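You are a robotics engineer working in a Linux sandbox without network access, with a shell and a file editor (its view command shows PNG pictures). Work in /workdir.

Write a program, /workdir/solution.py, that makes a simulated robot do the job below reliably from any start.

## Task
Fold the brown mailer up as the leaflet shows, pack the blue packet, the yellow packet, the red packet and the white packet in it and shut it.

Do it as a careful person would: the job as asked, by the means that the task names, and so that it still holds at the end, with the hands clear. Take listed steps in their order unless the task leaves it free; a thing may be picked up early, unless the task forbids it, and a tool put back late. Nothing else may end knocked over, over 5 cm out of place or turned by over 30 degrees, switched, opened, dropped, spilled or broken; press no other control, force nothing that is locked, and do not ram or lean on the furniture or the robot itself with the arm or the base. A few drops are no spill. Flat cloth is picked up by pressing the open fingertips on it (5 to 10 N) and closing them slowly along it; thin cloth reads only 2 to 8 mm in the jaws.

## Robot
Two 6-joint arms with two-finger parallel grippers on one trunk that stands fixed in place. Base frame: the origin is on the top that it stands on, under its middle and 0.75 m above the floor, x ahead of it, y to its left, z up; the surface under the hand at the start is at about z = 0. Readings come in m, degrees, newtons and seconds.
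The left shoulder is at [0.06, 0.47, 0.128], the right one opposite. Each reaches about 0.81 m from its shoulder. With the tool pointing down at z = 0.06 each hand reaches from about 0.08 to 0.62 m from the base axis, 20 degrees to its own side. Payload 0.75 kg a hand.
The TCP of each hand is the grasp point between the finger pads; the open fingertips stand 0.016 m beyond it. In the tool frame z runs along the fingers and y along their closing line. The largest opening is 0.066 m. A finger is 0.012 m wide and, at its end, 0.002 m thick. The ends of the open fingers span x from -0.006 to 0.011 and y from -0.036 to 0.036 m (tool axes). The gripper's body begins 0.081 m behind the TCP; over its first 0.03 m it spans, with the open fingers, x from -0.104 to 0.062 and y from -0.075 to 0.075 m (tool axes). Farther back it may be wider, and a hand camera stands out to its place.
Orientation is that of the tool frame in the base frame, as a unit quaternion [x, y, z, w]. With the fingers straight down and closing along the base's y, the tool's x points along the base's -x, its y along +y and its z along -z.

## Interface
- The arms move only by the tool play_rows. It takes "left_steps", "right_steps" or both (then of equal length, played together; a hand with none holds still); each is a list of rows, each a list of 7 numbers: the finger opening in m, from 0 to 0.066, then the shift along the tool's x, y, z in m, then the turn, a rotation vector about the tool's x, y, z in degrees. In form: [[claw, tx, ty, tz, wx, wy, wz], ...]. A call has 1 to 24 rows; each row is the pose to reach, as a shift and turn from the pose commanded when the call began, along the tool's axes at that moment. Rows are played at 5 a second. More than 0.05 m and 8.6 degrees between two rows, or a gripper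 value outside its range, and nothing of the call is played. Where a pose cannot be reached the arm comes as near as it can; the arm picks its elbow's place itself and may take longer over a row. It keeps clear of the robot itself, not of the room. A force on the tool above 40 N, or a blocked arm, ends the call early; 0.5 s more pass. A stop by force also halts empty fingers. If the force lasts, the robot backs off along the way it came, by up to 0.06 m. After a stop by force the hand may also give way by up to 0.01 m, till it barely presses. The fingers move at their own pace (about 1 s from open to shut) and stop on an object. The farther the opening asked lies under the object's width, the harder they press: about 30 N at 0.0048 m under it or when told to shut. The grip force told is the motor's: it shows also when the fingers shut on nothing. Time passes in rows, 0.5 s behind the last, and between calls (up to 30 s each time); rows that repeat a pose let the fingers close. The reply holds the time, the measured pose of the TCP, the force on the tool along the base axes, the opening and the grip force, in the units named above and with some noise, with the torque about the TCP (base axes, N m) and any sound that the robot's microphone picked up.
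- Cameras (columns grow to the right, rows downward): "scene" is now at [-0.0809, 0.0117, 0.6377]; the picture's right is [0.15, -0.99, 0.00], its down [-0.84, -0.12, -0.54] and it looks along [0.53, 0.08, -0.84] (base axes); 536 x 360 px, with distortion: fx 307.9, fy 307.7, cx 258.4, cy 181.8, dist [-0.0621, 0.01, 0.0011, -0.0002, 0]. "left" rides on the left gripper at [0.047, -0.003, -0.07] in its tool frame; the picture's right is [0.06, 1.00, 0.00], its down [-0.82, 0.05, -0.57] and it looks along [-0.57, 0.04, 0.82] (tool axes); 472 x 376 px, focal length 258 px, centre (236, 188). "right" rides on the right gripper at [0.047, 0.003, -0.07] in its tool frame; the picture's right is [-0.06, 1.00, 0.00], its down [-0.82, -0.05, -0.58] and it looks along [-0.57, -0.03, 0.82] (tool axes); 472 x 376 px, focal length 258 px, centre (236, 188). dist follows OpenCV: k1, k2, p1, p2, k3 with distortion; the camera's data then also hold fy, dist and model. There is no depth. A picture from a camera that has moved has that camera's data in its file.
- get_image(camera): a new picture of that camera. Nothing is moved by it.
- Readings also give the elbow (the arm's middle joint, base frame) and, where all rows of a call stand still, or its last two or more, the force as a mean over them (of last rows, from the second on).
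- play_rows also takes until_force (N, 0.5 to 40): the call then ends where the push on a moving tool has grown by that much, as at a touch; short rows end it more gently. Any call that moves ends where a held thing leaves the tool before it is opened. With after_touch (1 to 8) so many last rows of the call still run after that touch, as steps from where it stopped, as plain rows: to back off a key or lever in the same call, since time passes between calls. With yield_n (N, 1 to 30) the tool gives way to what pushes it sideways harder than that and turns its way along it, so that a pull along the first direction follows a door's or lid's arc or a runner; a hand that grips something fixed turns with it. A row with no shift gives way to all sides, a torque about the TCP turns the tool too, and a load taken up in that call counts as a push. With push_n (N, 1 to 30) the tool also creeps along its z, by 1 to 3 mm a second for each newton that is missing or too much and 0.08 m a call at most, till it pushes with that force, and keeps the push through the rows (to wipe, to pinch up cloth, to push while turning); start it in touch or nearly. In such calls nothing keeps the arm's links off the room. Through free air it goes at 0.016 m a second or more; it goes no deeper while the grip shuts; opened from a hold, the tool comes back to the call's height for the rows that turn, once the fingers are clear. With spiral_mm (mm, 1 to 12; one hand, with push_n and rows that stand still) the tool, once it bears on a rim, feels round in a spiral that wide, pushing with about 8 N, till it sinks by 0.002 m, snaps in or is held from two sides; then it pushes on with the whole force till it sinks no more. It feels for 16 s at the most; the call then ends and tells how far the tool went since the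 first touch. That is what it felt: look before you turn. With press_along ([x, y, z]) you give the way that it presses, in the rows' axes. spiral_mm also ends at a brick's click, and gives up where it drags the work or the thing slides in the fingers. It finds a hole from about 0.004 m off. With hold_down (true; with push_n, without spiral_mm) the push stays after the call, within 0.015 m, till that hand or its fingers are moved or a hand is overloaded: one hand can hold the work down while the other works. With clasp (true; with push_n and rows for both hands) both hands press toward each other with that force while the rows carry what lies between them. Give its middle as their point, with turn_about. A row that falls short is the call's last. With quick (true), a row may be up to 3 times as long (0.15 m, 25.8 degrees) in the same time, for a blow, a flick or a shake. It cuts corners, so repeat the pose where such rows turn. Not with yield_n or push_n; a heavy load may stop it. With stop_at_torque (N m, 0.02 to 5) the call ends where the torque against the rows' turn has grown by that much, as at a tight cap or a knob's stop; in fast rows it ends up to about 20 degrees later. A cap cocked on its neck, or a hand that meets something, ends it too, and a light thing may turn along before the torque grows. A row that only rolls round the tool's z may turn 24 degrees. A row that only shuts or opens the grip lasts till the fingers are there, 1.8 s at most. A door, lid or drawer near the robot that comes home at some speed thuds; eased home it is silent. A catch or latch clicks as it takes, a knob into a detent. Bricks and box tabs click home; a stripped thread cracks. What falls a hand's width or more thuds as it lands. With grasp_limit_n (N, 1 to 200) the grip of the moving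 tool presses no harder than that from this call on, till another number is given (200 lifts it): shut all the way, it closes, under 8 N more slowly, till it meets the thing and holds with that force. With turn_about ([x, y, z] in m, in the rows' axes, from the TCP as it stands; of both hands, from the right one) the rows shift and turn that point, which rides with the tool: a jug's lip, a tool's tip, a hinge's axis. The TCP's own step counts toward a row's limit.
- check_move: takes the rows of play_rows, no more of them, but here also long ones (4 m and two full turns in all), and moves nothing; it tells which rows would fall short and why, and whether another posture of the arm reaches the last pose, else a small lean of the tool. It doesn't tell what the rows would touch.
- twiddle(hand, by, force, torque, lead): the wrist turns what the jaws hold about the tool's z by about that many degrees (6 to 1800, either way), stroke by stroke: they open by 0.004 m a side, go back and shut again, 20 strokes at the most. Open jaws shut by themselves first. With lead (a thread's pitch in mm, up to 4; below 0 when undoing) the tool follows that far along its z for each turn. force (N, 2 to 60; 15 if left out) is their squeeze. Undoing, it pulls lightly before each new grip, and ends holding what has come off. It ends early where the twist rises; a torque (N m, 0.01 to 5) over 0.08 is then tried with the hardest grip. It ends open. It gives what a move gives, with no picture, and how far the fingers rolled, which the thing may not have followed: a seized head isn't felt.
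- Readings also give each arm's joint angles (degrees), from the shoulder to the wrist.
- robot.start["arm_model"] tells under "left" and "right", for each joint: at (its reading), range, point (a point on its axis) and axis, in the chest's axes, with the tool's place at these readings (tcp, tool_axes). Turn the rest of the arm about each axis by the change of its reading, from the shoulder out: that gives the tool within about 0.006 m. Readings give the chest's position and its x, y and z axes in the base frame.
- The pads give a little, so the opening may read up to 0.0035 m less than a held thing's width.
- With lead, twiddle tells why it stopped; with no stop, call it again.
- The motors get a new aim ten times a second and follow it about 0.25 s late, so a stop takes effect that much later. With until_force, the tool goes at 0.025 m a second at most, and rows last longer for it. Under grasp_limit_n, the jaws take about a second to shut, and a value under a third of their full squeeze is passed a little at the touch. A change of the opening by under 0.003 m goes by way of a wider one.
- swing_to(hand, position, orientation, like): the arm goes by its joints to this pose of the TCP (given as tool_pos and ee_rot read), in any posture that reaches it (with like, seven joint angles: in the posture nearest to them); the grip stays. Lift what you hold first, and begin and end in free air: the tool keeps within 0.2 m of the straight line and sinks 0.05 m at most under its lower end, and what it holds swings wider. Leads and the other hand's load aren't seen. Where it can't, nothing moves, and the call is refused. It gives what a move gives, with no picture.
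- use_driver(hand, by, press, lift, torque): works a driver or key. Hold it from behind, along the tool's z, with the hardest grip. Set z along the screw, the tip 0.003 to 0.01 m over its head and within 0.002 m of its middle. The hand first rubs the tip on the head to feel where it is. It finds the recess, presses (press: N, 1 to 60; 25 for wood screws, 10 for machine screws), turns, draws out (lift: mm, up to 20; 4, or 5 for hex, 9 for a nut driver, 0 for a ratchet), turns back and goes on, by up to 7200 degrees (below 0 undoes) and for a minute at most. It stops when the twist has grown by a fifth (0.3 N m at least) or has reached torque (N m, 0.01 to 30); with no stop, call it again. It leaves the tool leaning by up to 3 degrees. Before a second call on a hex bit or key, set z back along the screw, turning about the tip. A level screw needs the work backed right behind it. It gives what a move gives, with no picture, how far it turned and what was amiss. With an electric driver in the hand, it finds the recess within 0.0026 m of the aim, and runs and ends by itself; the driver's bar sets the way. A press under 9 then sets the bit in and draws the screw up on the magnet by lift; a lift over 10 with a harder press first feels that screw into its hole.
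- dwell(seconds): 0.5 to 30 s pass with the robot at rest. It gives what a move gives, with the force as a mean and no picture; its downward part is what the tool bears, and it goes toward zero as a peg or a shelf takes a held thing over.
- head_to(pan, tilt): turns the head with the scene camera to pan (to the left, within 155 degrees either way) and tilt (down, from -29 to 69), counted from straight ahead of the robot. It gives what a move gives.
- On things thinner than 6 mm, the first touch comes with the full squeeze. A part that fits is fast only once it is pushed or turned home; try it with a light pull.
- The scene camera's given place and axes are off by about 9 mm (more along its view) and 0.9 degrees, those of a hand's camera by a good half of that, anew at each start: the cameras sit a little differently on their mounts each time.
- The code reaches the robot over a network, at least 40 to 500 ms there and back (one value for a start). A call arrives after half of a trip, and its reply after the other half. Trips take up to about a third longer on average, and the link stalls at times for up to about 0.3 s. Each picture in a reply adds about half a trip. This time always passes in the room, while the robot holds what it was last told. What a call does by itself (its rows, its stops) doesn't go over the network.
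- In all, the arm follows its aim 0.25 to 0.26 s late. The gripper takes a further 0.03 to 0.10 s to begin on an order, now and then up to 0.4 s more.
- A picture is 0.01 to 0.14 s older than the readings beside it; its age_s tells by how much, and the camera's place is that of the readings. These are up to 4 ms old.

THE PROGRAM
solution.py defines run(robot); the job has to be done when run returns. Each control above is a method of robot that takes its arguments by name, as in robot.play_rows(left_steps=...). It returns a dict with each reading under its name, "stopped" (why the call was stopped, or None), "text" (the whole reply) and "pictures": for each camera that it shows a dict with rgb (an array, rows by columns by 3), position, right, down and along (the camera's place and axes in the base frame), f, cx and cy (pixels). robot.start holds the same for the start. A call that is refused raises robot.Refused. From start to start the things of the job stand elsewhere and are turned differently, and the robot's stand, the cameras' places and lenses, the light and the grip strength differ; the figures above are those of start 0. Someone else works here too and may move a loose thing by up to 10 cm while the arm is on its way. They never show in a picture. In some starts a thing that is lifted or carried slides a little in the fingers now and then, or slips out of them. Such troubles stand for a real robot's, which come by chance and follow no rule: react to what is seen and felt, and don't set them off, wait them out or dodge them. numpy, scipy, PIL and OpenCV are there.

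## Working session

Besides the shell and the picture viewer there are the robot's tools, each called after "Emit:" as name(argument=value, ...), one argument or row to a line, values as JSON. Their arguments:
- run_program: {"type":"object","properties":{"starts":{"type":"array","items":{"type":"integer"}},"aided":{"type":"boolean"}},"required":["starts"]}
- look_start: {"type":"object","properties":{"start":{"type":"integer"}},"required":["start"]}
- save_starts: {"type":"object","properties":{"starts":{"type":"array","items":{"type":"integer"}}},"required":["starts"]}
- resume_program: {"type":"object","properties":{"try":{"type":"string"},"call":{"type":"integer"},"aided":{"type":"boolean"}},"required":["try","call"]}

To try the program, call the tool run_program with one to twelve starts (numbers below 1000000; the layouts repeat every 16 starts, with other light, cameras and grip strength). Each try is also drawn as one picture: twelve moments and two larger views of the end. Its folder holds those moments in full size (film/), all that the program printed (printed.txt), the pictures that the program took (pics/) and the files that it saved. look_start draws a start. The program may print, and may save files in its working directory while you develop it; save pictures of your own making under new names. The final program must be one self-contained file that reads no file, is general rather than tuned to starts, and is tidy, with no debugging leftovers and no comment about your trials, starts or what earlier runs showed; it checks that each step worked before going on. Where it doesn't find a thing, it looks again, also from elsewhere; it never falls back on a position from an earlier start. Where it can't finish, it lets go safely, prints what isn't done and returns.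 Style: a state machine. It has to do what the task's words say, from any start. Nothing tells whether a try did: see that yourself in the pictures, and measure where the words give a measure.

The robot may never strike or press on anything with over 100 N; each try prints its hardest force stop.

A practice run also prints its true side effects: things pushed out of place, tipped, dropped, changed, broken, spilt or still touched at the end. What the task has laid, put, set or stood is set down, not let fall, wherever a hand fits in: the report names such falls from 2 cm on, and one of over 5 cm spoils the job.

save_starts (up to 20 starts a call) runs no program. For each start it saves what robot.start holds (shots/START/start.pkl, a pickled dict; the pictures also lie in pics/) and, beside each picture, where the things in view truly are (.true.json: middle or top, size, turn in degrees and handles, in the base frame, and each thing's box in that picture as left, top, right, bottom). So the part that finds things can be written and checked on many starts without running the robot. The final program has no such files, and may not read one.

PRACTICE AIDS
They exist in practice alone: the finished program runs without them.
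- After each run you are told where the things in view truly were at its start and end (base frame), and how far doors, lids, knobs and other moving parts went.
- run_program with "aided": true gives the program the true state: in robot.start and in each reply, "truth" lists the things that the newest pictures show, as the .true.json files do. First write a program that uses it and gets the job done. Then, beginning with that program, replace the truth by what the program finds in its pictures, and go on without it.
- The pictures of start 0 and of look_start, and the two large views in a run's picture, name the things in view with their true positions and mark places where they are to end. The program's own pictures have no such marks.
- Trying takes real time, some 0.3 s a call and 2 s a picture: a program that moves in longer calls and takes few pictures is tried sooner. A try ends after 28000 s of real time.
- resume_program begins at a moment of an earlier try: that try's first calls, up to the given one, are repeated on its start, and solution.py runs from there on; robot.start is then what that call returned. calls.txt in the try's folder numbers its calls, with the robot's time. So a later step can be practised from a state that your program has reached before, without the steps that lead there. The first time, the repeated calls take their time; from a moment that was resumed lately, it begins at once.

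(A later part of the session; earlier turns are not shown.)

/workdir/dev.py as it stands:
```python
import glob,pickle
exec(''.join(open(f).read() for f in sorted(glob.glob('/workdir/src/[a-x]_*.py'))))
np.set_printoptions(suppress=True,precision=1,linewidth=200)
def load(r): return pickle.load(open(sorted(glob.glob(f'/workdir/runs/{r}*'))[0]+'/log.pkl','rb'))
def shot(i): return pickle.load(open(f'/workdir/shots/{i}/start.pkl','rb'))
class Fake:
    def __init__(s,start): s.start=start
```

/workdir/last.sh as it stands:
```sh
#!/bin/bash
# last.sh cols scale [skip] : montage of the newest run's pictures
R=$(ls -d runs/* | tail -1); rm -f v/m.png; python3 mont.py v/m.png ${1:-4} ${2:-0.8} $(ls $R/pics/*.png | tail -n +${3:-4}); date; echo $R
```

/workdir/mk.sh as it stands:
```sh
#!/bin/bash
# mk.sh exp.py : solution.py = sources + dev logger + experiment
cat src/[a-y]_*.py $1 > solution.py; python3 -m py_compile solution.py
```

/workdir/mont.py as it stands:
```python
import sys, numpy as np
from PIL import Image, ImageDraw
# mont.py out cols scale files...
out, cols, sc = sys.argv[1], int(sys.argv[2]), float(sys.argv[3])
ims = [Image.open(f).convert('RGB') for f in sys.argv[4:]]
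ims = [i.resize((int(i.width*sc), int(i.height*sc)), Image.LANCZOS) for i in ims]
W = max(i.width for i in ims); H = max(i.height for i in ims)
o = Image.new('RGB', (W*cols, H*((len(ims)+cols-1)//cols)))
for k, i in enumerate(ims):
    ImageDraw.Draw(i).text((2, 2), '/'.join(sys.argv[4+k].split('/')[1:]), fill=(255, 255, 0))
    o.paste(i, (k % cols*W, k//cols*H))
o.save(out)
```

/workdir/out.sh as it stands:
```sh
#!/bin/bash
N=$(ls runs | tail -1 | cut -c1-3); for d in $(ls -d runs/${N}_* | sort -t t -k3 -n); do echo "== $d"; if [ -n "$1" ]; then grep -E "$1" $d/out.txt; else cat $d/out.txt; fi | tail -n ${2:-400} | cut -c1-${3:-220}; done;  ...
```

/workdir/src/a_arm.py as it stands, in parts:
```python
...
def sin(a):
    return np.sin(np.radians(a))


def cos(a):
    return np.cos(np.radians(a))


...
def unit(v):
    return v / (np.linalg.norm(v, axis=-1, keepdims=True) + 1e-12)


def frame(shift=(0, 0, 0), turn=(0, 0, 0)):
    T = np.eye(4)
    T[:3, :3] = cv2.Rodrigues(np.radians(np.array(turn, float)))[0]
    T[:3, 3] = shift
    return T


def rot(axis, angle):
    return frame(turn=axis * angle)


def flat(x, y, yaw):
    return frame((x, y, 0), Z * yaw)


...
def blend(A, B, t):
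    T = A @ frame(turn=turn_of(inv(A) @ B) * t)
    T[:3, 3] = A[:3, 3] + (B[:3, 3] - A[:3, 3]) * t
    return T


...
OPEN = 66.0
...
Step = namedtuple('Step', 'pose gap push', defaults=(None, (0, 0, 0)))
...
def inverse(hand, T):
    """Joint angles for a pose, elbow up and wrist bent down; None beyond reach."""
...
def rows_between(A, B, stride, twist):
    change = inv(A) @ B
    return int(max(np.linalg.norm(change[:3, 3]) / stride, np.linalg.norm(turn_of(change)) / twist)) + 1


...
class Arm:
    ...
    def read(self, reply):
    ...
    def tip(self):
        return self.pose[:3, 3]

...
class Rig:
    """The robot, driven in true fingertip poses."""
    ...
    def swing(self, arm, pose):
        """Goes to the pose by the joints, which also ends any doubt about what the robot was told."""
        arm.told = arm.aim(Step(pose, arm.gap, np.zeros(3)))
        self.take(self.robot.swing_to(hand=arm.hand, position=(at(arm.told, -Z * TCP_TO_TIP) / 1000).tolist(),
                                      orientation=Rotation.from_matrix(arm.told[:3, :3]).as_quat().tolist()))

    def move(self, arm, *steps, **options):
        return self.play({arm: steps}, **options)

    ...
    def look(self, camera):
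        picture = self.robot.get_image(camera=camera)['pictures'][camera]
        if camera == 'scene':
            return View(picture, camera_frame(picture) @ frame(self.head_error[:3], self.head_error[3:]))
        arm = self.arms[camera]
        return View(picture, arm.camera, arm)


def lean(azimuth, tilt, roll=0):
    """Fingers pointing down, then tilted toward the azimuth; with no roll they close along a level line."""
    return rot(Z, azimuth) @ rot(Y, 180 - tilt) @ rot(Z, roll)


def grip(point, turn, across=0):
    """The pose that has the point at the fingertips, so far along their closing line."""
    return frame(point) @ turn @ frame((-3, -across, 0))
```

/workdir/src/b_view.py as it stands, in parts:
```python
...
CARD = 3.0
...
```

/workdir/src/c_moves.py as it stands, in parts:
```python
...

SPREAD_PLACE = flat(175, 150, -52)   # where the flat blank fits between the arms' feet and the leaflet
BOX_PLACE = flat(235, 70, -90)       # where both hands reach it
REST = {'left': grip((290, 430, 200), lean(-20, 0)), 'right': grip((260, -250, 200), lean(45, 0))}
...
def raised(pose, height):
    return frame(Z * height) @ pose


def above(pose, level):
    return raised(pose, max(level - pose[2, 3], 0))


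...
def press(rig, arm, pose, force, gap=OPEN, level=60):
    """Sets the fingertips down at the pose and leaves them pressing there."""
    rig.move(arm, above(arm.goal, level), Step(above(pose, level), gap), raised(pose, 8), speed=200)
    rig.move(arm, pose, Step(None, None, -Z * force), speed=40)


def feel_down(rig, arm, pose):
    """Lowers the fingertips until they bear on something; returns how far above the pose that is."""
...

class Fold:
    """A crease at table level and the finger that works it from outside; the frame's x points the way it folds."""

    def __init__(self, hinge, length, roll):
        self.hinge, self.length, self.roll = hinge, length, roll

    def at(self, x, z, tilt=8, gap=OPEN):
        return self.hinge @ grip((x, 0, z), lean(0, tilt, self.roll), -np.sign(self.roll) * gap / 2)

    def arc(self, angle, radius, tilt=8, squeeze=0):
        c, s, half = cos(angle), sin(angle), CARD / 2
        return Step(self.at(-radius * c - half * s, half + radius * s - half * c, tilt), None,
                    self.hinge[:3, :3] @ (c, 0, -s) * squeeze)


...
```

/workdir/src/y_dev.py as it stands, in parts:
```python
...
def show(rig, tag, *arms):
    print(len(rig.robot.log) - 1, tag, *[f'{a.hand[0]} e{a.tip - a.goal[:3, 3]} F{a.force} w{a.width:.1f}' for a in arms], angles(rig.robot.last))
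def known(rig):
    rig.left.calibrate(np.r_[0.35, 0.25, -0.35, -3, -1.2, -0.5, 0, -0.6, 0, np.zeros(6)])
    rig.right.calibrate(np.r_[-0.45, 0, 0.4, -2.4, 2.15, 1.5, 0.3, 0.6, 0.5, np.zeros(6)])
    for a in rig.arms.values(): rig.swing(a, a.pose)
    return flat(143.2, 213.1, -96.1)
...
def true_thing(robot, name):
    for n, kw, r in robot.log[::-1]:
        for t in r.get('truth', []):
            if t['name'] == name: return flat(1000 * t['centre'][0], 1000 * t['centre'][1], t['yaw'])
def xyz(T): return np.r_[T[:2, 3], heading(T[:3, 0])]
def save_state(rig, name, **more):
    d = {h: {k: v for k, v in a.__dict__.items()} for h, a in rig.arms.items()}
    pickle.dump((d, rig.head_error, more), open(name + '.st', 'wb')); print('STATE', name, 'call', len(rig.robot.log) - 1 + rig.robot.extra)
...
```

Emit:
run_program(
  starts=[0,16,32,48],
  aided=true,
)

```text
start 0: the program ran to its end; ended at 26 s after 16 calls; force stops 1, the hardest at 40 N; side effects: sample box right front ear is still touched; sample box right side is still touched; picture: runs/019_start0/film.png
truly, at the start (base frame, m): brown mailer middle [0.141, 0.218, 0.002], turned -96.0 degrees; blue packet middle [0.536, 0.188, 0.008], turned -158.0 degrees; brown mailer inside top [0.145, 0.217, 0.003], turned -96.0 degrees; yellow packet middle [0.277, -0.032, 0.008], turned -87.0 degrees; red packet middle [0.482, 0.345, 0.008], turned 49.0 degrees; white packet middle [0.112, -0.126, 0.008], turned -33.0 degrees; leaflet middle [0.494, -0.56, 0.133], turned -90.0 degrees; large grey hook middle [0.301, -0.376, 0.005], turned -10.0 degrees; brown mailer left back ear middle [0.251, 0.342, 0.002], turned to 0.0 degrees (shut 90.0, open 0.0); brown mailer left lid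 wing middle [0.348, 0.319, 0.002], turned to 0.0 degrees (shut 90.0, open 0.0); brown mailer left wall top middle [0.158, 0.392, 0.002], turned to 0.0 degrees (shut 90.0, open 0.0); brown mailer left outer wall middle [0.155, 0.357, 0.002], turned to 0.0 degrees (shut 90.0, open 0.0); brown mailer left inner wall middle [0.162, 0.426, 0.002], turned to 0.0 degrees (shut 90.0, open 0.0); white neck cover middle [0.275, -0.26, 0.007], turned -78.0 degrees; brown mailer back wall middle [0.239, 0.208, 0.002], turned to -0.0 degrees (shut 90.0, open 0.0); brown mailer lid middle [0.335, 0.199, 0.002], turned to -0.0 degrees (shut 90.0, open 0.0)
truly, at the end (base frame, m): brown mailer middle [0.156, 0.24, 0.002], turned -72.0 degrees; blue packet middle [0.536, 0.188, 0.008], turned -158.0 degrees; brown mailer inside top [0.16, 0.242, 0.003], turned -72.0 degrees; yellow packet middle [0.277, -0.032, 0.008], turned -87.0 degrees; red packet middle [0.499, 0.361, 0.008], turned 25.0 degrees; white packet middle [0.112, -0.126, 0.008], turned -33.0 degrees; brown mailer right front ear middle [0.106, 0.082, 0.002], turned to -0.0 degrees (shut 90.0, open 0.0); brown mailer right outer wall middle [0.199, 0.107, 0.002], turned to -0.0 degrees (shut 90.0, open 0.0); brown mailer right wall top middle [0.21, 0.074, 0.002], turned to 0.1 degrees (shut 90.0, open 0.0); brown mailer right inner wall middle [0.22, 0.041, 0.002], turned to 0.1 degrees (shut 90.0, open 0.0); brown mailer front wall middle [0.063, 0.21, 0.002], turned to 0.0 degrees (shut 90.0, open 0.0); brown mailer right back ear middle [0.29, 0.142, 0.002], turned to 0.2 degrees (shut 90.0, open 0.0); leaflet middle [0.494, -0.56, 0.133], turned -90.0 degrees; brown mailer back wall middle [0.25, 0.27, 0.002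], turned to -0.0 degrees (shut 90.0, open 0.0); large grey hook middle [0.301, -0.376, 0.005], turned -10.0 degrees; brown mailer right lid wing middle [0.38, 0.186, 0.002], turned to 0.2 degrees (shut 90.0, open 0.0)
truly, parts that move: brown mailer left back ear turns from 90 (shut) to 0 (open) degrees: 0 at the start, 0 to 0 on the way, 0 at the end; brown mailer left lid wing turns from 90 (shut) to 0 (open) degrees: 0 at the start, 0 to 0 on the way, 0 at the end; brown mailer left wall top turns from 90 (shut) to 0 (open) degrees: 0 at the start, 0 to 0 on the way, 0 at the end; brown mailer left outer wall turns from 90 (shut) to 0 (open) degrees: 0 at the start, 0 to 0 on the way, 0 at the end; brown mailer left inner wall turns from 90 (shut) to 0 (open) degrees: 0 at the start, 0 to 0 on the way, 0 at the end; brown mailer back wall turns from 90 (shut) to 0 (open) degrees: -0 at the start, -0 to -0 on the way, -0 at the end; brown mailer lid turns from 90 (shut) to 0 (open) degrees: -0 at the start, -0 to -0 on the way, 0 at the end; brown mailer right outer wall turns from 90 (shut) to 0 (open) degrees: 0 at the start, 0 to 0.1 on the way, -0 at the end

start 16: the program ran to its end; ended at 28 s after 16 calls; force stops 1, the hardest at 40 N; side effects: sample box right side is still touched; picture: runs/019_start16/film.png
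truly, at the start (base frame, m): brown mailer middle [0.141, 0.218, 0.002], turned -96.0 degrees; blue packet middle [0.536, 0.188, 0.008], turned -158.0 degrees; brown mailer inside top [0.145, 0.217, 0.003], turned -96.0 degrees; yellow packet middle [0.277, -0.032, 0.008], turned -87.0 degrees; red packet middle [0.482, 0.345, 0.008], turned 49.0 degrees; white packet middle [0.112, -0.126, 0.008], turned -33.0 degrees; leaflet middle [0.494, -0.56, 0.133], turned -90.0 degrees; large grey hook middle [0.301, -0.376, 0.005], turned -10.0 degrees; teal dryer arm middle [0.475, 0.548, 0.008], turned -173.0 degrees; brown mailer left lid wing middle [0.348, 0.319, 0.002], turned to 0.0 degrees (shut 90.0, open 0.0); brown mailer left back ear middle [0.251, 0.342, 0.002], turned to 0.0 degrees (shut 90.0, open 0.0); white neck cover middle [0.275, -0.26, 0.007], turned -78.0 degrees; brown mailer left inner wall middle [0.162, 0.426, 0.002], turned to 0.0 degrees (shut 90.0, open 0.0); black grip pad middle [0.195, -0.305, 0.004], turned -105.0 degrees; brown mailer left wall top middle [0.158, 0.392, 0.002], turned to 0.0 degrees (shut 90.0, open 0.0); white hanger frame middle [0.157, -0.56, 0.01], turned -90.0 degrees
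truly, at the end (base frame, m): brown mailer middle [0.153, 0.245, 0.002], turned -93.0 degrees; blue packet middle [0.536, 0.188, 0.008], turned -158.0 degrees; brown mailer inside top [0.157, 0.245, 0.003], turned -93.0 degrees; yellow packet middle [0.277, -0.032, 0.008], turned -87.0 degrees; red packet middle [0.496, 0.361, 0.008], turned 45.0 degrees; white packet middle [0.112, -0.126, 0.008], turned -33.0 degrees; brown mailer right outer wall middle [0.146, 0.105, 0.002], turned to -0.0 degrees (shut 90.0, open 0.0); brown mailer right wall top middle [0.144, 0.071, 0.002], turned to 0.2 degrees (shut 90.0, open 0.0); brown mailer right inner wall middle [0.143, 0.036, 0.002], turned to 0.1 degrees (shut 90.0, open 0.0); brown mailer right front ear middle [0.05, 0.115, 0.002], turned to 0.1 degrees (shut 90.0, open 0.0); brown mailer right back ear middle [0.243, 0.106, 0.002], turned to 0.1 degrees (shut 90.0, open 0.0); brown mailer front wall middle [0.055, 0.25, 0.002], turned to 0.2 degrees (shut 90.0, open 0.0); leaflet middle [0.494, -0.56, 0.133], turned -90.0 degrees; brown mailer back wall middle [0.251, 0.24, 0.002], turned to -0.0 degrees (shut 90.0, open 0.0); brown mailer right lid wing middle [0.343, 0.115, 0.002], turned to 0.1 degrees (shut 90.0, open 0.0); large grey hook middle [0.301, -0.376, 0.005], turned -10.0 degrees
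truly, parts that move: brown mailer left lid wing turns from 90 (shut) to 0 (open) degrees: 0 at the start, 0 to 0 on the way, 0 at the end; brown mailer left back ear turns from 90 (shut) to 0 (open) degrees: 0 at the start, 0 to 0 on the way, 0 at the end; brown mailer left inner wall turns from 90 (shut) to 0 (open) degrees: 0 at the start, 0 to 0 on the way, 0 at the end; brown mailer left wall top turns from 90 (shut) to 0 (open) degrees: 0 at the start, 0 to 0 on the way, 0 at the end; brown mailer right outer wall turns from 90 (shut) to 0 (open) degrees: 0 at the start, 0 to 0.1 on the way, -0 at the end; brown mailer right wall top turns from 90 (shut) to 0 (open) degrees: 0 at the start, 0 to 0.2 on the way, 0.2 at the end; brown mailer right front ear turns from 90 (shut) to 0 (open) degrees: -0 at the start, -0 to 0.1 on the way, 0.1 at the end; brown mailer right back ear turns from 90 (shut) to 0 (open) degrees: 0 at the start, 0 to 0.1 on the way, 0.1 at the end

start 32: the program ran to its end; ended at 28 s after 16 calls; force stops 0; side effects: sample box is still touched; picture: runs/019_start32/film.png
truly, at the start (base frame, m): brown mailer middle [0.141, 0.218, 0.002], turned -96.0 degrees; blue packet middle [0.536, 0.188, 0.008], turned -158.0 degrees; brown mailer inside top [0.145, 0.217, 0.003], turned -96.0 degrees; yellow packet middle [0.277, -0.032, 0.008], turned -87.0 degrees; red packet middle [0.482, 0.345, 0.008], turned 49.0 degrees; white packet middle [0.112, -0.126, 0.008], turned -33.0 degrees; leaflet middle [0.494, -0.56, 0.133], turned -90.0 degrees; large grey hook middle [0.301, -0.376, 0.005], turned -10.0 degrees; brown mailer left lid wing middle [0.348, 0.319, 0.002], turned to 0.0 degrees (shut 90.0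, open 0.0); brown mailer left back ear middle [0.251, 0.342, 0.002], turned to 0.0 degrees (shut 90.0, open 0.0); white neck cover middle [0.275, -0.26, 0.007], turned -78.0 degrees; teal dryer arm middle [0.475, 0.548, 0.008], turned -173.0 degrees; black grip pad middle [0.195, -0.305, 0.004], turned -105.0 degrees; brown mailer lid middle [0.335, 0.199, 0.002], turned to -0.0 degrees (shut 90.0, open 0.0); white hanger frame middle [0.157, -0.56, 0.01], turned -90.0 degrees; brown mailer left inner wall middle [0.162, 0.426, 0.002], turned to 0.0 degrees (shut 90.0, open 0.0)
truly, at the end (base frame, m): brown mailer middle [0.138, 0.204, 0.002], turned -83.0 degrees; blue packet middle [0.536, 0.188, 0.008], turned -158.0 degrees; brown mailer inside top [0.142, 0.204, 0.003], turned -83.0 degrees; yellow packet middle [0.277, -0.042, 0.008], turned -74.0 degrees; red packet middle [0.506, 0.364, 0.008], turned 23.0 degrees; white packet middle [0.112, -0.126, 0.008], turned -33.0 degrees; brown mailer right outer wall middle [0.154, 0.065, 0.002], turned to 0.1 degrees (shut 90.0, open 0.0); brown mailer right wall top middle [0.158, 0.03, 0.002], turned to 0.1 degrees (shut 90.0, open 0.0); brown mailer right front ear middle [0.058, 0.058, 0.002], turned to 0.3 degrees (shut 90.0, open 0.0); brown mailer right back ear middle [0.25, 0.081, 0.002], turned to 0.2 degrees (shut 90.0, open 0.0); brown mailer right inner wall middle [0.163, -0.004, 0.002], turned to 0.1 degrees (shut 90.0, open 0.0); brown mailer front wall middle [0.04, 0.192, 0.002], turned to 0.3 degrees (shut 90.0, open 0.0); brown mailer back wall middle [0.235, 0.215, 0.002], turned to 0.0 degrees (shut 90.0, open 0.0); leaflet middle [0.494, -0.56, 0.133], turned -90.0 degrees; brown mailer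 right lid wing middle [0.347, 0.107, 0.002], turned to 0.1 degrees (shut 90.0, open 0.0); brown mailer lid middle [0.331, 0.227, 0.002], turned to 0.0 degrees (shut 90.0, open 0.0)
truly, parts that move: brown mailer left lid wing turns from 90 (shut) to 0 (open) degrees: 0 at the start, 0 to 0 on the way, 0 at the end; brown mailer left back ear turns from 90 (shut) to 0 (open) degrees: 0 at the start, 0 to 0 on the way, 0 at the end; brown mailer lid turns from 90 (shut) to 0 (open) degrees: -0 at the start, -0.1 to -0 on the way, 0 at the end; brown mailer left inner wall turns from 90 (shut) to 0 (open) degrees: 0 at the start, 0 to 0 on the way, 0 at the end; brown mailer right outer wall turns from 90 (shut) to 0 (open) degrees: 0 at the start, 0 to 0.5 on the way, 0.1 at the end; brown mailer right wall top turns from 90 (shut) to 0 (open) degrees: 0 at the start, 0 to 0.1 on the way, 0.1 at the end; brown mailer right front ear turns from 90 (shut) to 0 (open) degrees: -0 at the start, -0 to 0.3 on the way, 0.3 at the end; brown mailer right back ear turns from 90 (shut) to 0 (open) degrees: 0 at the start, 0 to 0.2 on the way, 0.2 at the end

start 48: the program ran to its end; ended at 28 s after 16 calls; force stops 0; side effects: sample box is still touched; picture: runs/019_start48/film.png
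truly, at the start (base frame, m): brown mailer middle [0.141, 0.218, 0.002], turned -96.0 degrees; blue packet middle [0.536, 0.188, 0.008], turned -158.0 degrees; brown mailer inside top [0.145, 0.217, 0.003], turned -96.0 degrees; yellow packet middle [0.277, -0.032, 0.008], turned -87.0 degrees; red packet middle [0.482, 0.345, 0.008], turned 49.0 degrees; white packet middle [0.112, -0.126, 0.008], turned -33.0 degrees; leaflet middle [0.494, -0.56, 0.133], turned -90.0 degrees; large grey hook middle [0.301, -0.376, 0.005], turned -10.0 degrees; brown mailer left back ear middle [0.251, 0.342, 0.002], turned to 0.0 degrees (shut 90.0, open 0.0); teal dryer arm middle [0.475, 0.548, 0.008], turned -173.0 degrees; brown mailer left lid wing middle [0.348, 0.319, 0.002], turned to 0.0 degrees (shut 90.0, open 0.0); brown mailer left inner wall middle [0.162, 0.426, 0.002], turned to 0.0 degrees (shut 90.0, open 0.0); brown mailer left wall top middle [0.158, 0.392, 0.002], turned to 0.0 degrees (shut 90.0, open 0.0); brown mailer left outer wall middle [0.155, 0.357, 0.002], turned to 0.0 degrees (shut 90.0, open 0.0); white neck cover middle [0.275, -0.26, 0.007], turned -78.0 degrees; black grip pad middle [0.195, -0.305, 0.004], turned -105.0 degrees
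truly, at the end (base frame, m): brown mailer middle [0.147, 0.21, 0.002], turned -73.0 degrees; blue packet middle [0.536, 0.188, 0.008], turned -158.0 degrees; brown mailer inside top [0.15, 0.211, 0.003], turned -73.0 degrees; yellow packet middle [0.278, -0.039, 0.008], turned -78.0 degrees; red packet middle [0.505, 0.36, 0.008], turned 21.0 degrees; white packet middle [0.112, -0.126, 0.008], turned -33.0 degrees; brown mailer right outer wall middle [0.188, 0.076, 0.002], turned to 0.0 degrees (shut 90.0, open 0.0); brown mailer right front ear middle [0.094, 0.053, 0.002], turned to 0.2 degrees (shut 90.0, open 0.0); brown mailer right wall top middle [0.198, 0.043, 0.002], turned to 0.0 degrees (shut 90.0, open 0.0); brown mailer right inner wall middle [0.208, 0.01, 0.002], turned to 0.0 degrees (shut 90.0, open 0.0); brown mailer front wall middle [0.053, 0.181, 0.002], turned to 0.2 degrees (shut 90.0, open 0.0); brown mailer right back ear middle [0.279, 0.11, 0.002], turned to 0.2 degrees (shut 90.0, open 0.0); brown mailer back wall middle [0.24, 0.239, 0.002], turned to -0.0 degrees (shut 90.0, open 0.0); leaflet middle [0.494, -0.56, 0.133], turned -90.0 degrees; brown mailer right lid wing middle [0.369, 0.153, 0.002], turned to 0.2 degrees (shut 90.0, open 0.0); large grey hook middle [0.301, -0.376, 0.005], turned -10.0 degrees
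truly, parts that move: brown mailer left back ear turns from 90 (shut) to 0 (open) degrees: 0 at the start, 0 to 0 on the way, 0 at the end; brown mailer left lid wing turns from 90 (shut) to 0 (open) degrees: 0 at the start, 0 to 0 on the way, 0 at the end; brown mailer left inner wall turns from 90 (shut) to 0 (open) degrees: 0 at the start, 0 to 0 on the way, 0 at the end; brown mailer left wall top turns from 90 (shut) to 0 (open) degrees: 0 at the start, 0 to 0 on the way, 0 at the end; brown mailer left outer wall turns from 90 (shut) to 0 (open) degrees: 0 at the start, 0 to 0 on the way, 0 at the end; brown mailer right outer wall turns from 90 (shut) to 0 (open) degrees: 0 at the start, 0 to 0.2 on the way, 0 at the end; brown mailer right wall top turns from 90 (shut) to 0 (open) degrees: 0 at the start, 0 to 0 on the way, 0 at the end; brown mailer right front ear turns from 90 (shut) to 0 (open) degrees: -0 at the start, -0 to 0.2 on the way, 0.2 at the end
```

```bash
cd /workdir && ./out.sh
```

```text
== runs/019_start0
feel -0.9378347541199155
down want [143.2 213.1 -96.1] is [141. 218. -96.] tip [97.5  2.2  2. ] [-0.1  9.  17.6] 65.9
seek want [143.2 213.1 -96.1] is [141. 217. -96.] tip [103.4   3.9   2.1] [-2.  13.1 10.7] 65.9
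seek want [143.2 213.1 -96.1] is [140. 212. -95.] tip [105.8   1.9   0.4] [-1.4 15.1  9. ] 65.9
seek want [143.2 213.1 -96.1] is [139. 204. -94.] tip [105.1   1.    0.9] [-1.4 15.5  8.9] 65.9
seek want [143.2 213.1 -96.1] is [137. 196. -93.] tip [105.    1.4   1.3] [-1.7 18.4 11.9] 65.9
pinch want [140.6 189.2 -96.1] is [135. 195. -92.] tip [105.2   4.4   0.9] [1.6 4.8 9.1] 49.2
move want [140.6 259.2 -96.1] is [138. 265. -96.] tip [105.1   0.5   0.5] [  2.4 -11.4   3.5] 46.6
move want [140.6 259.2 -71.1] is [139. 264. -74.] tip [106.5   2.5   1.6] [-10.5   6.8  12.4] 47.4
STOP 14 stopped in row 5 (left hand): the force on the tool passed its limit at 40 N (the readings are from after the stop); the commanded pose is now the measured one
move want [180.6 259.2 -71.1] is [162. 262. -71.] tip [107.1   0.7   0.7] [ 3.9 -3.3 -0.1] 46.6
move want [140.6 199.2 -71.1] is [158. 241. -71.] tip [133.2 -36.9   2.2] [-0.6  9.3  3.4] 46.6
move want [140.6 199.2 -86.1] is [156. 240. -72.] tip [130.3 -58.1   2. ] [ 4.7 -2.1  2.6] 46.6
== runs/019_start16
feel -0.4669968561782776
down want [143.2 213.1 -96.1] is [141. 218. -96.] tip [97.6  2.2  2.5] [ 0.5  8.8 14.2] 66.0
seek want [143.2 213.1 -96.1] is [141. 217. -96.] tip [102.9   3.3   2.7] [-0.1 17.1 15.3] 65.9
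seek want [143.2 213.1 -96.1] is [141. 213. -95.] tip [105.8   0.4   0.4] [-1.2 18.9 12.4] 66.0
seek want [143.2 213.1 -96.1] is [139. 205. -94.] tip [106.    0.6   0.6] [-1.9 14.6  9.9] 65.7
seek want [143.2 213.1 -96.1] is [137. 197. -93.] tip [105.8   1.4   1. ] [-1.6 18.2 11.8] 65.6
pinch want [140.6 189.2 -96.1] is [136. 196. -93.] tip [105.7   6.7   0.9] [1.6 7.1 7.5] 51.0
move want [140.6 259.2 -96.1] is [143. 266. -98.] tip [105.8  -0.2   1.3] [ 2.3 -9.7  1.3] 46.4
move want [140.6 259.2 -71.1] is [157. 264. -92.] tip [96.1 21.9  3. ] [-2.1 -0.6  1.8] 47.2
STOP 14 stopped in row 5 (left hand): the force on the tool passed its limit at 40 N (the readings are from after the stop); the commanded pose is now the measured one
move want [180.6 259.2 -71.1] is [159. 263. -92.] tip [97.5 29.8  2.6] [ 0.8 -1.   0.7] 46.0
move want [140.6 199.2 -71.1] is [156. 246. -92.] tip [142.9  19.3   2. ] [0.2 9.4 3.5] 46.9
move want [140.6 199.2 -86.1] is [153. 245. -93.] tip [151.   -5.8   2.6] [1.3 1.6 3.7] 46.5
== runs/019_start32
feel -0.7612952428209887
down want [143.2 213.1 -96.1] is [141. 218. -96.] tip [97.9  2.2  2.2] [ 2.   6.3 15.3] 66.0
seek want [143.2 213.1 -96.1] is [141. 217. -96.] tip [103.    2.5   2.3] [-0.4 17.  13.9] 66.0
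seek want [143.2 213.1 -96.1] is [141. 213. -95.] tip [105.7   0.4   0.4] [-2.5 17.4 12.3] 65.6
seek want [143.2 213.1 -96.1] is [140. 205. -94.] tip [105.4  -0.2   0.4] [-1.8 14.7  8.7] 66.0
seek want [143.2 213.1 -96.1] is [138. 197. -93.] tip [104.9   0.3   0.9] [-1.5 19.  11.6] 65.8
pinch want [140.6 189.2 -96.1] is [137. 196. -92.] tip [105.8   1.    0.6] [0.  6.3 8.2] 42.0
move want [140.6 259.2 -96.1] is [137. 267. -96.] tip [105.2   1.7   0.6] [  1.4 -10.3   0.1] 41.6
move want [140.6 259.2 -71.1] is [142. 271. -71.] tip [106.4   1.2   0.6] [-0.4  2.5  3.9] 41.6
move want [180.6 259.2 -71.1] is [170. 263. -70.] tip [106.8  -0.2   0.7] [-11.2   5.7   9.2] 41.6
move want [140.6 199.2 -71.1] is [142. 207. -71.] tip [106.7   0.9   0.5] [ 2.8 13.2 10.6] 41.6
move want [140.6 199.2 -86.1] is [138. 204. -83.] tip [106.2  -0.3   0.6] [ 5.7  5.2 10.1] 41.6
== runs/019_start48
feel -1.0381749351896765
down want [143.2 213.1 -96.1] is [141. 218. -96.] tip [97.4  2.2  1.9] [ 0.   3.2 17.5] 66.1
seek want [143.2 213.1 -96.1] is [141. 217. -96.] tip [102.9   2.2   2.1] [-0.9 14.9 11.7] 66.1
seek want [143.2 213.1 -96.1] is [139. 214. -94.] tip [106.7   0.6   1.4] [-2.  16.  11.6] 65.5
seek want [143.2 213.1 -96.1] is [139. 206. -94.] tip [107.    0.8   1.7] [-1.4 16.2 10.7] 65.8
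seek want [143.2 213.1 -96.1] is [138. 198. -93.] tip [106.3   0.4   1.8] [-1.1 18.9 12.6] 65.8
pinch want [140.6 189.2 -96.1] is [137. 197. -93.] tip [105.9   5.2   1.2] [ 2.1  7.  10. ] 49.0
move want [140.6 259.2 -96.1] is [140. 265. -96.] tip [104.5  -0.5   0.8] [  0.9 -11.8   3.7] 46.2
move want [140.6 259.2 -71.1] is [137. 262. -73.] tip [105.6   2.9   1.1] [-7.3  1.4 12.7] 47.3
move want [180.6 259.2 -71.1] is [169. 261. -69.] tip [106.6   1.9   1.2] [-11.1   3.8  10.3] 46.5
move want [140.6 199.2 -71.1] is [149. 211. -72.] tip [108.5  -1.7   1.5] [ 2.3 10.5  6.8] 46.2
move want [140.6 199.2 -86.1] is [147. 210. -73.] tip [104.5 -34.6   1.9] [ 6.1 -6.5  2.7] 45.6
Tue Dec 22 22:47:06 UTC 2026
```

```bash
cd /workdir
cat > plan.py <<'E'
exec(open('/workdir/dev.py').read())
def boxpts(x,y,z,n=3): return np.array(list(itertools.product(*[np.linspace(*a,max(2,int(abs(a[1]-a[0])/9)+1)) for a in (x,y,z)])))
BODY={'rail':boxpts((-22,25),(-75,75),(-97,-112)),'motor':boxpts((-35,12),(-28,28),(-112,-215)),'small':boxpts((40,62),(-10,10),(-78,-100)),'big':boxpts((-104,-60),(-22,22),(-105,-145))}
def shape(gap):
    f=[(x,s*(gap/2+t*w),-z) for z,a,b,w in [(8,-7,13,4),(16,-8,14,6),(30,-11,17,10),(45,-15,21,15),(60,-18,24,20),(75,-17,22,25),(90,-15,20,25)] for x in (a,(a+b)/2,b) for s in(-1,1) for t in (0,1)]
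    return dict(BODY,finger=np.array(f))
def joints(hand,poses,tag=''):
    P=[]; poses=[p.pose if isinstance(p,Step) else p for p in poses]; poses=[p for p in poses if p is not None]
    for a,b in zip(poses,poses[1:]+poses[-1:]): P+=[blend(a,b,t) for t in np.linspace(0,1,rows_between(a,b,15,4)+1)[:-1]]
    Q=[inverse(hand,p) for p in P]
    if any(q is None for q in Q): print(tag,'UNREACHABLE',sum(q is None for q in Q),len(Q))
    Q=np.array([q for q in Q if q is not None])
    if not len(Q): return P
    low={k:min(at(p,v)[:,2].min() for p in P) for k,v in BODY.items()}; allp=np.vstack([at(p,v) for p in P for v in BODY.values()])
    print(tag,'q',' '.join('%d..%d'%(a,b) for a,b in zip(Q.min(0),Q.max(0))),'jump %d'%np.abs(np.diff(np.vstack([Q,Q[-1]]),axis=0)).max(),'low',min(low,key=low.get),round(min(low.values())),'pole %d'%np.hypot(*allp[:,:2].T).min(),'leaflet %d'%(393+.36*allp[:,2]-allp[:,0]+1e3*(allp[:,1]>175)).min())
    return P
E
cat > an11.py <<'E'
exec(open('plan.py').read())
def pointing(z,x):
    z=unit(np.array(z,float)); y=unit(np.cross(z,x)); T=np.eye(4); T[:3,:3]=np.column_stack([np.cross(y,z),y,z]); return T
def earpose(B,end,side,th,e,beta=25,r=32,h=30):
    W=B@frame((0,end*66.5,1.5),Z*(90-90*end))@rot(X,th); k=side*end
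    o=np.array([k*cos(e),0,sin(e)])
    return W@grip(np.array([k*104.7,h,0])+r*o,pointing(-o*cos(beta)-Y*sin(beta),-Y))
for B,end in [(flat(125,195,-70),1),(flat(245,70,-90),1),(flat(245,70,-90),-1),(flat(255,110,-80),-1),(flat(125,195,-70),-1)]:
  for beta in (25,40):
    joints('right',[earpose(B,end,1,t,48*cos(t),beta) for t in range(0,181,10)],f'{xyz(B) if 0 else B[:2,3]} {end} {beta}')
E
python3 an11.py
```

```text
[125. 195.] 1 25 q 55..76 27..62 35..103 -36..98 1..83 -149..19 jump 60 low small 11 pole 67 leaflet -12
[125. 195.] 1 40 UNREACHABLE 5 63
[125. 195.] 1 40 q 57..83 27..67 22..105 -110..66 9..92 -126..15 jump 22 low rail 18 pole 45 leaflet -30
[245.  70.] 1 25 q 37..65 12..35 88..128 -162..117 2..66 -175..176 jump 351 low small 11 pole 156 leaflet -79
[245.  70.] 1 40 q 35..75 11..46 72..128 -115..86 4..85 -145..16 jump 42 low rail 18 pole 126 leaflet -108
[245.  70.] -1 25 q 49..91 4..21 114..145 -106..153 1..52 -179..179 jump 359 low small 11 pole 73 leaflet 53
[245.  70.] -1 40 q 46..99 4..30 103..138 -91..119 1..69 -161..12 jump 89 low rail 18 pole 47 leaflet 24
[255. 110.] -1 25 q 48..79 10..32 95..131 -169..122 2..63 -179..161 jump 341 low small 11 pole 85 leaflet 10
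[255. 110.] -1 40 q 47..89 9..42 80..130 -111..91 4..82 -147..16 jump 44 low rail 18 pole 58 leaflet -13
[125. 195.] -1 25 q 65..94 18..38 82..121 -103..127 4..62 -160..6 jump 45 low small 11 pole 9 leaflet 111
[125. 195.] -1 40 q 63..102 18..49 65..115 -99..88 9..82 -131..9 jump 18 low rail 18 pole 0 leaflet 94
```

```bash
cd /workdir && cat > an11.py <<'E'
exec(open('plan.py').read())
def earpose(B,end,side,th,p,az,flip=1,r=38,h=30):
    W=frame((0,end*66.5,1.5),Z*(90-90*end))@rot(X,th); k=side*end
    d=W[:3,:3].T@[side*cos(p)*cos(az),cos(p)*sin(az),sin(p)]
    o=unit(d*[1,0,1]); y=np.cross(-d,-Y*flip); y=unit(y); T=np.eye(4); T[:3,:3]=np.column_stack([np.cross(y,-d),y,-d])
    return B@W@grip(np.array([k*104.7,h,0])+r*o,T)
for B,end in [(flat(125,195,-70),1),(flat(245,70,-90),-1),(flat(255,110,-80),-1),(flat(125,195,-70),-1)]:
  for p0,p1,az in [(45,25,0),(45,25,10),(50,50,0),(55,90,0),(45,45,15)]:
    joints('right',[earpose(B,end,1,t,p0+(p1-p0)*sin(t)**2*.98,az) for t in range(0,181,10)],f'{B[:2,3]} {end} {p0,p1,az}')
E
python3 an11.py
```

```text
[125. 195.] 1 (45, 25, 0) q 56..64 31..39 78..97 52..94 35..46 -179..5 jump 6 low small 12 pole 124 leaflet 32
[125. 195.] 1 (45, 25, 10) q 54..62 34..43 70..87 50..82 45..56 -177..7 jump 5 low small 11 pole 139 leaflet 17
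[125. 195.] 1 (50, 50, 0) q 60..66 31..40 74..89 42..47 37..45 -166..15 jump 4 low small 53 pole 120 leaflet 38
[125. 195.] 1 (55, 90, 0) UNREACHABLE 18 75
[125. 195.] 1 (55, 90, 0) q 62..76 32..62 20..85 0..36 40..96 -155..46 jump 52 low rail 69 pole 117 leaflet 44
[125. 195.] 1 (45, 45, 15) q 57..61 36..46 65..83 49..54 50..59 -175..9 jump 4 low rail 42 pole 147 leaflet 10
[245.  70.] -1 (45, 25, 0) q 59..71 5..13 131..145 94..141 14..46 -179..177 jump 356 low small 12 pole 123 leaflet 108
[245.  70.] -1 (45, 25, 10) q 52..66 6..15 127..140 81..119 23..50 -179..177 jump 357 low small 11 pole 135 leaflet 93
[245.  70.] -1 (50, 50, 0) q 60..72 4..9 127..133 65..76 11..19 -174..179 jump 354 low small 53 pole 110 leaflet 112
[245.  70.] -1 (55, 90, 0) q 62..78 5..23 91..129 0..46 14..63 -142..68 jump 7 low rail 69 pole 90 leaflet 115
[245.  70.] -1 (45, 45, 15) q 53..64 7..13 125..133 76..87 27..34 -178..176 jump 355 low rail 42 pole 138 leaflet 86
[255. 110.] -1 (45, 25, 0) q 51..62 12..19 116..131 73..115 25..48 -178..179 jump 358 low small 12 pole 140 leaflet 61
[255. 110.] -1 (45, 25, 10) q 47..59 14..23 111..124 66..98 34..54 -179..179 jump 359 low small 11 pole 154 leaflet 48
[255. 110.] -1 (50, 50, 0) q 56..64 11..18 113..123 58..65 24..31 -178..177 jump 355 low small 53 pole 130 leaflet 66
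[255. 110.] -1 (55, 90, 0) q 57..74 12..31 77..119 0..47 25..69 -163..54 jump 7 low rail 69 pole 115 leaflet 71
[255. 110.] -1 (45, 45, 15) q 50..57 16..22 108..120 63..70 38..45 -179..176 jump 355 low rail 42 pole 158 leaflet 40
[125. 195.] -1 (45, 25, 0) q 69..79 19..24 105..121 67..120 21..42 -179..179 jump 359 low small 12 pole 36 leaflet 157
[125. 195.] -1 (45, 25, 10) q 65..76 21..28 100..114 62..102 31..48 -177..178 jump 356 low small 11 pole 46 leaflet 142
[125. 195.] -1 (50, 50, 0) q 72..80 19..24 101..110 50..55 22..29 -166..12 jump 3 low small 53 pole 18 leaflet 163
[125. 195.] -1 (55, 90, 0) q 74..88 20..43 55..106 0..37 26..78 -148..58 jump 6 low rail 69 pole 3 leaflet 169
[125. 195.] -1 (45, 45, 15) q 67..74 22..29 97..108 60..67 36..43 -177..177 jump 355 low rail 42 pole 45 leaflet 135
```

```bash
cd /workdir && python3 - <<'E'
s=open('src/c_moves.py').read()
s=s[:s.index('class Fold')]
s=s.replace("flat(175, 150, -52)","flat(125, 195, -70)").replace("flat(235, 70, -90) ","flat(245, 70, -90) ")
open('src/c_moves.py','w').write(s.rstrip()+'\n')
open('src/d_fold.py','w').write('''

# ---------------------------------------------------------------- folding
# side is 1 for the mailer's right and -1 for its left; end is 1 for its back and -1 for its front.

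SLOT, WALL_CREASE, EAR_CREASE, EAR = 101.4, 66.5, 104.7, 62.8


def slot_pose(box, side, shift=0, z=0.5, tilt=30):
    """The fingertips' lower corners in the two slots on one side of the floor."""
    return box @ frame((side * SLOT + shift, 0, z)) @ lean(0, tilt) @ frame(-X * 8.4) @ frame(lean(0, tilt)[0, :3] * 4)


def grasp_floor(rig, arm, box, side):
    start = slot_pose(box, side, -8, CARD)
    rig.move(arm, Step(raised(start, 70), OPEN), raised(start, 8), speed=200)
    level = feel_down(rig, arm, start)
    rig.move(arm, Step(slot_pose(box, side, 10, CARD + level), None, 5 * box[:3, 0] - 8 * Z), speed=30)
    rig.move(arm, Step(None, None, -8 * Z), Step(None, 39, -8 * Z), Step(None, 39, -8 * Z))
    return arm.tip[2] - slot_pose(box, side)[2, 3]


def slide_blank(rig, arm, box, goal, side):
    level = grasp_floor(rig, arm, box, side)
    show(rig, 'pinch', arm)
    rig.move(arm, *[raised(slot_pose(blend(box @ flat(8, 0, 0), goal, t), side), level + 1) for t in np.linspace(0, 1, 6)], speed=70, twist=3)
    show(rig, 'slid', arm)
    rig.move(arm, Step(None, 56), Step(None), raised(arm.goal, 60))


def pry(rig, arm, hinge, length, roll):
    """Presses a pad against a flat panel's edge and lifts it by friction, so that it stays ajar.

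    The hinge frame lies on the table, its x pointing from the panel's edge to its crease.
    """
    def pad(x, z):
        return hinge @ grip((x, 0, z), lean(0, 9, roll), -np.sign(roll) * OPEN / 2)

    def arc(angle, radius=length, squeeze=13):
        c, s, half = cos(angle), sin(angle), CARD / 2
        return Step(pad(-radius * c - half * s, half + radius * s - half * c), None, hinge[:3, :3] @ (c, 0, -s) * squeeze)

    outside = -length - 7
    rig.move(arm, Step(pad(outside, 60), OPEN), pad(outside, 8), speed=200)
    hinge = raised(hinge, feel_down(rig, arm, pad(outside, 0)))
    print('level', hinge[2, 3])
    rig.move(arm, pad(outside, -0.5), arc(-0.5), speed=20)
    show(rig, 'pushed', arm)
    rig.move(arm, *[arc(a) for a in range(5, 36, 5)], speed=40)
    show(rig, 'pried', arm)
    rig.move(arm, arc(35, length + 2, 0), pad(outside - 8, 35))


def wall_frame(end, angle):
    return frame((0, end * WALL_CREASE, CARD / 2), Z * (90 - 90 * end)) @ rot(X, angle)


def ear_pose(box, end, angle, pitch, reach=44):
    """Holding the right ear of a wall that stands at the angle, from the right and above."""
    wall = wall_frame(end, angle)
    back = wall[:3, :3].T @ (cos(pitch), 0, sin(pitch))
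    across = unit(np.cross(back, Y))
    turn = np.eye(4)
    turn[:3, :3] = np.column_stack([np.cross(back, across), across, -back])
    return box @ wall @ grip((end * EAR_CREASE, 27, 0) + reach * unit(back * (1, 0, 1)), turn)


def grasp_ear(rig, box, end):
    holder, arm, v = rig.left, rig.right, end * (WALL_CREASE + 27)
    press(rig, holder, box @ grip((-60, v, CARD), lean(0, 10)), 22, gap=50)
    show(rig, 'hold', holder)
    pry(rig, arm, box @ flat(EAR_CREASE, v, 180), EAR, 90 * end)
    show(rig, 'ajar', arm)

    def scoop(reach, z):
        return Step(box @ grip((EAR_CREASE + reach, v, z), lean(180, 40, 90 * end), -end * 15), 30)

    rig.move(arm, scoop(EAR + 12, 20), scoop(EAR + 10, 3), scoop(EAR - 10, 3), speed=70)
    show(rig, 'scoop', arm)
    rig.move(arm, Step(ear_pose(box, end, 0, 50), 8), Step(None, 0), Step(None), speed=60)
    show(rig, 'grasp', arm)
    rig.move(holder, Step(None), raised(holder.goal, 80), REST['left'], speed=220)


def roll_wall(rig, box, end, angles, pitch):
    rig.move(rig.right, *[ear_pose(box, end, a, 50 + (pitch - 50) * sin(a) ** 2) for a in angles], twist=8)
''')
E
cat > ex/e7.py <<'E'
def main(robot):
    rig = Rig(robot); B = known(rig); L, R = rig.left, rig.right
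    rig.swing(R, REST['right']); robot.head_to(pan=25, tilt=60)
    slide_blank(rig, L, B, SPREAD_PLACE, 1); show(rig, 'left')
    B = true_thing(robot, 'brown mailer'); save_state(rig, 'spread', B=B)
    grasp_ear(rig, B, 1); save_state(rig, 'ear', B=B); rig.look('scene')
    for a in ([0, 15, 30, 45], [60, 75, 90], [105, 120, 135], [150, 165, 177]):
        roll_wall(rig, B, 1, a, 37); show(rig, a[-1], R); rig.look('scene')
    roll_wall(rig, B, 1, range(165, 89, -15), 37); show(rig, 'back', R); save_state(rig, 'rolled', B=B)
    rig.move(R, Step(None, 30), Step(None)); show(rig, 'open', R)
E
./mk.sh ex/e7.py
```

```text
(no output)
```

Emit:
run_program(
  starts=[0],
  aided=true,
)

```text
start 0: the program ran to its end; ended at 56 s after 33 calls; force stops 1, the hardest at 40 N; side effects: none; picture: runs/020_start0/film.png
truly, at the start (base frame, m): brown mailer middle [0.141, 0.218, 0.002], turned -96.0 degrees; blue packet middle [0.536, 0.188, 0.008], turned -158.0 degrees; brown mailer inside top [0.145, 0.217, 0.003], turned -96.0 degrees; yellow packet middle [0.277, -0.032, 0.008], turned -87.0 degrees; red packet middle [0.482, 0.345, 0.008], turned 49.0 degrees; white packet middle [0.112, -0.126, 0.008], turned -33.0 degrees; leaflet middle [0.494, -0.56, 0.133], turned -90.0 degrees; large grey hook middle [0.301, -0.376, 0.005], turned -10.0 degrees; brown mailer left back ear middle [0.251, 0.342, 0.002], turned to 0.0 degrees (shut 90.0, open 0.0); brown mailer left lid wing middle [0.348, 0.319, 0.002], turned to 0.0 degrees (shut 90.0, open 0.0); brown mailer left wall top middle [0.158, 0.392, 0.002], turned to 0.0 degrees (shut 90.0, open 0.0); brown mailer left outer wall middle [0.155, 0.357, 0.002], turned to 0.0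 degrees (shut 90.0, open 0.0); brown mailer left inner wall middle [0.162, 0.426, 0.002], turned to 0.0 degrees (shut 90.0, open 0.0); white neck cover middle [0.275, -0.26, 0.007], turned -78.0 degrees; brown mailer back wall middle [0.239, 0.208, 0.002], turned to -0.0 degrees (shut 90.0, open 0.0); brown mailer lid middle [0.335, 0.199, 0.002], turned to -0.0 degrees (shut 90.0, open 0.0)
truly, at the end (base frame, m): brown mailer middle [0.131, -0.014, 0.025], turned 12.0 degrees; blue packet middle [0.536, 0.188, 0.008], turned -158.0 degrees; brown mailer inside top [0.13, -0.01, 0.025], turned 12.0 degrees; yellow packet middle [0.374, -0.093, 0.008], turned -91.0 degrees; red packet middle [0.482, 0.345, 0.008], turned 49.0 degrees; white packet middle [0.148, -0.184, 0.008], turned -56.0 degrees; brown mailer right back ear middle [0.233, 0.103, 0.025], turned to 48.9 degrees (shut 90.0, open 0.0); brown mailer right outer wall middle [0.268, 0.016, 0.025], turned to 0.2 degrees (shut 90.0, open 0.0); brown mailer right wall top middle [0.302, 0.024, 0.025], turned to -0.0 degrees (shut 90.0, open 0.0); brown mailer right lid wing middle [0.208, 0.2, 0.002], turned to 0.1 degrees (shut 90.0, open 0.0); brown mailer right inner wall middle [0.336, 0.031, 0.025], turned to -0.1 degrees (shut 90.0, open 0.0); brown mailer back wall middle [0.111, 0.078, 0.002], turned to 21.0 degrees (shut 90.0, open 0.0); brown mailer lid middle [0.09, 0.172, 0.002], turned to -0.9 degrees (shut 90.0, open 0.0); brown mailer right front ear middle [0.282, -0.073, 0.059], turned to 0.2 degrees (shut 90.0, open 0.0); brown mailer front wall middle [0.151, -0.103, 0.059], turned to 0.6 degrees (shut 90.0, open 0.0); brown mailer tuck flap middle [0.071, 0.263, 0.002], turned to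 0.0 degrees (shut 90.0, open 0.0)
truly, parts that move: brown mailer left back ear turns from 90 (shut) to 0 (open) degrees: 0 at the start, 0 to 0.2 on the way, 0.2 at the end; brown mailer left lid wing turns from 90 (shut) to 0 (open) degrees: 0 at the start, 0 to 0.3 on the way, 0.3 at the end; brown mailer left wall top turns from 90 (shut) to 0 (open) degrees: 0 at the start, 0 to 0 on the way, 0 at the end; brown mailer left outer wall turns from 90 (shut) to 0 (open) degrees: 0 at the start, 0 to 0.2 on the way, 0.2 at the end; brown mailer left inner wall turns from 90 (shut) to 0 (open) degrees: 0 at the start, 0 to 0 on the way, 0 at the end; brown mailer back wall turns from 90 (shut) to 0 (open) degrees: -0 at the start, -0.1 to 55.5 on the way, 21 at the end; brown mailer lid turns from 90 (shut) to 0 (open) degrees: -0 at the start, -5.4 to 0.1 on the way, -0.9 at the end; brown mailer right outer wall turns from 90 (shut) to 0 (open) degrees: 0 at the start, -0.1 to 0.6 on the way, 0.2 at the end
```

```bash
cd /workdir && ./out.sh; ./last.sh 3 0.8 5
```

```text
== runs/020_start0
9 pinch l e[ 5.2  0.1 -1.5] F[ 2.6  6.5 12.2] w43.3 M141,204,2/-94/0 row=0.6
10 slid l e[-1.2 -0.  -1.4] F[0.  5.9 1.1] w41.4 M125,196,2/-71/0
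11 left M124,196,2/-71/0
STATE spread call 11
STOP 13 stopped in row 4 (left hand): the force on the tool passed its limit at 40 N (the readings are from after the stop); the commanded pose is now the measured one
13 hold l e[0. 0. 0.] F[-3.9  2.6  6. ] w50.3 M124,196,2/-71/0
level 1.2285517223822735
17 pushed r e[ 4.3 -0.9  0.9] F[  0.6 -25.5   7.8] w66.2 M125,198,2/-71/0
18 pried r e[  6.4  -6.  -13.5] F[ -2.7 -31.    1.9] w65.9 M125,198,2/-71/0 rbe=21.6
19 ajar r e[2.2 0.3 1.6] F[ 9.5 23.7  0.8] w65.9 M125,198,2/-71/0 rbe=4.4
20 scoop r e[10.  -4.3 -0.4] F[ -5.6 -14.2   6.5] w29.6 M125,198,2/-71/0 rbe=8.5
21 grasp r e[ 2.8 -0.5 -1.7] F[ 1.1  2.2 -8.1] w1.9 M123,198,2/-71/0 rbe=49.7
STATE ear call 22
24 45 r e[0.7 1.5 2.1] F[ 6.6 14.6 -3.3] w3.0 M84,144,2/-52/1 bw=17.7 rbe=45.4
26 90 r e[ 1.5  4.5 11.1] F[-4.2 -0.6 13.8] w14.8 M84,131,2/-46/0 bw=32.7 fw=0.9 l=-5.4 rbe=40.1
STOP 28 stopped in row 9 (right hand): the arm was blocked; the commanded pose is now the measured one
28 135 r e[0. 0. 0.] F[0.4 4.1 2.9] w12.9 M146,13,4/20/1 bw=55.5 fw=0.6 rbe=89.9
STOP 30 stopped in row 5 (right hand): the arm was blocked; the commanded pose is now the measured one
30 177 r e[0. 0. 0.] F[2.3 5.6 2.6] w13.3 M146,15,6/21/2 bw=54.4 fw=0.6 rbe=89.3
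STOP 32 stopped in row 4 (right hand): the arm was blocked; the commanded pose is now the measured one
32 back r e[0. 0. 0.] F[-2.   1.   2.7] w13.3 M146,15,8/21/3 bw=53.2 fw=0.6 rbe=88.9
STATE rolled call 32
33 open r e[0.7 0.2 1.4] F[-1.2 -1.2 -5.2] w30.0 M131,-14,25/12/20 bw=21 fw=0.6 l=-0.9 rbe=48.9
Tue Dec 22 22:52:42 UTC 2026
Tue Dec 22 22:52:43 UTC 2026
runs/020_start0
```

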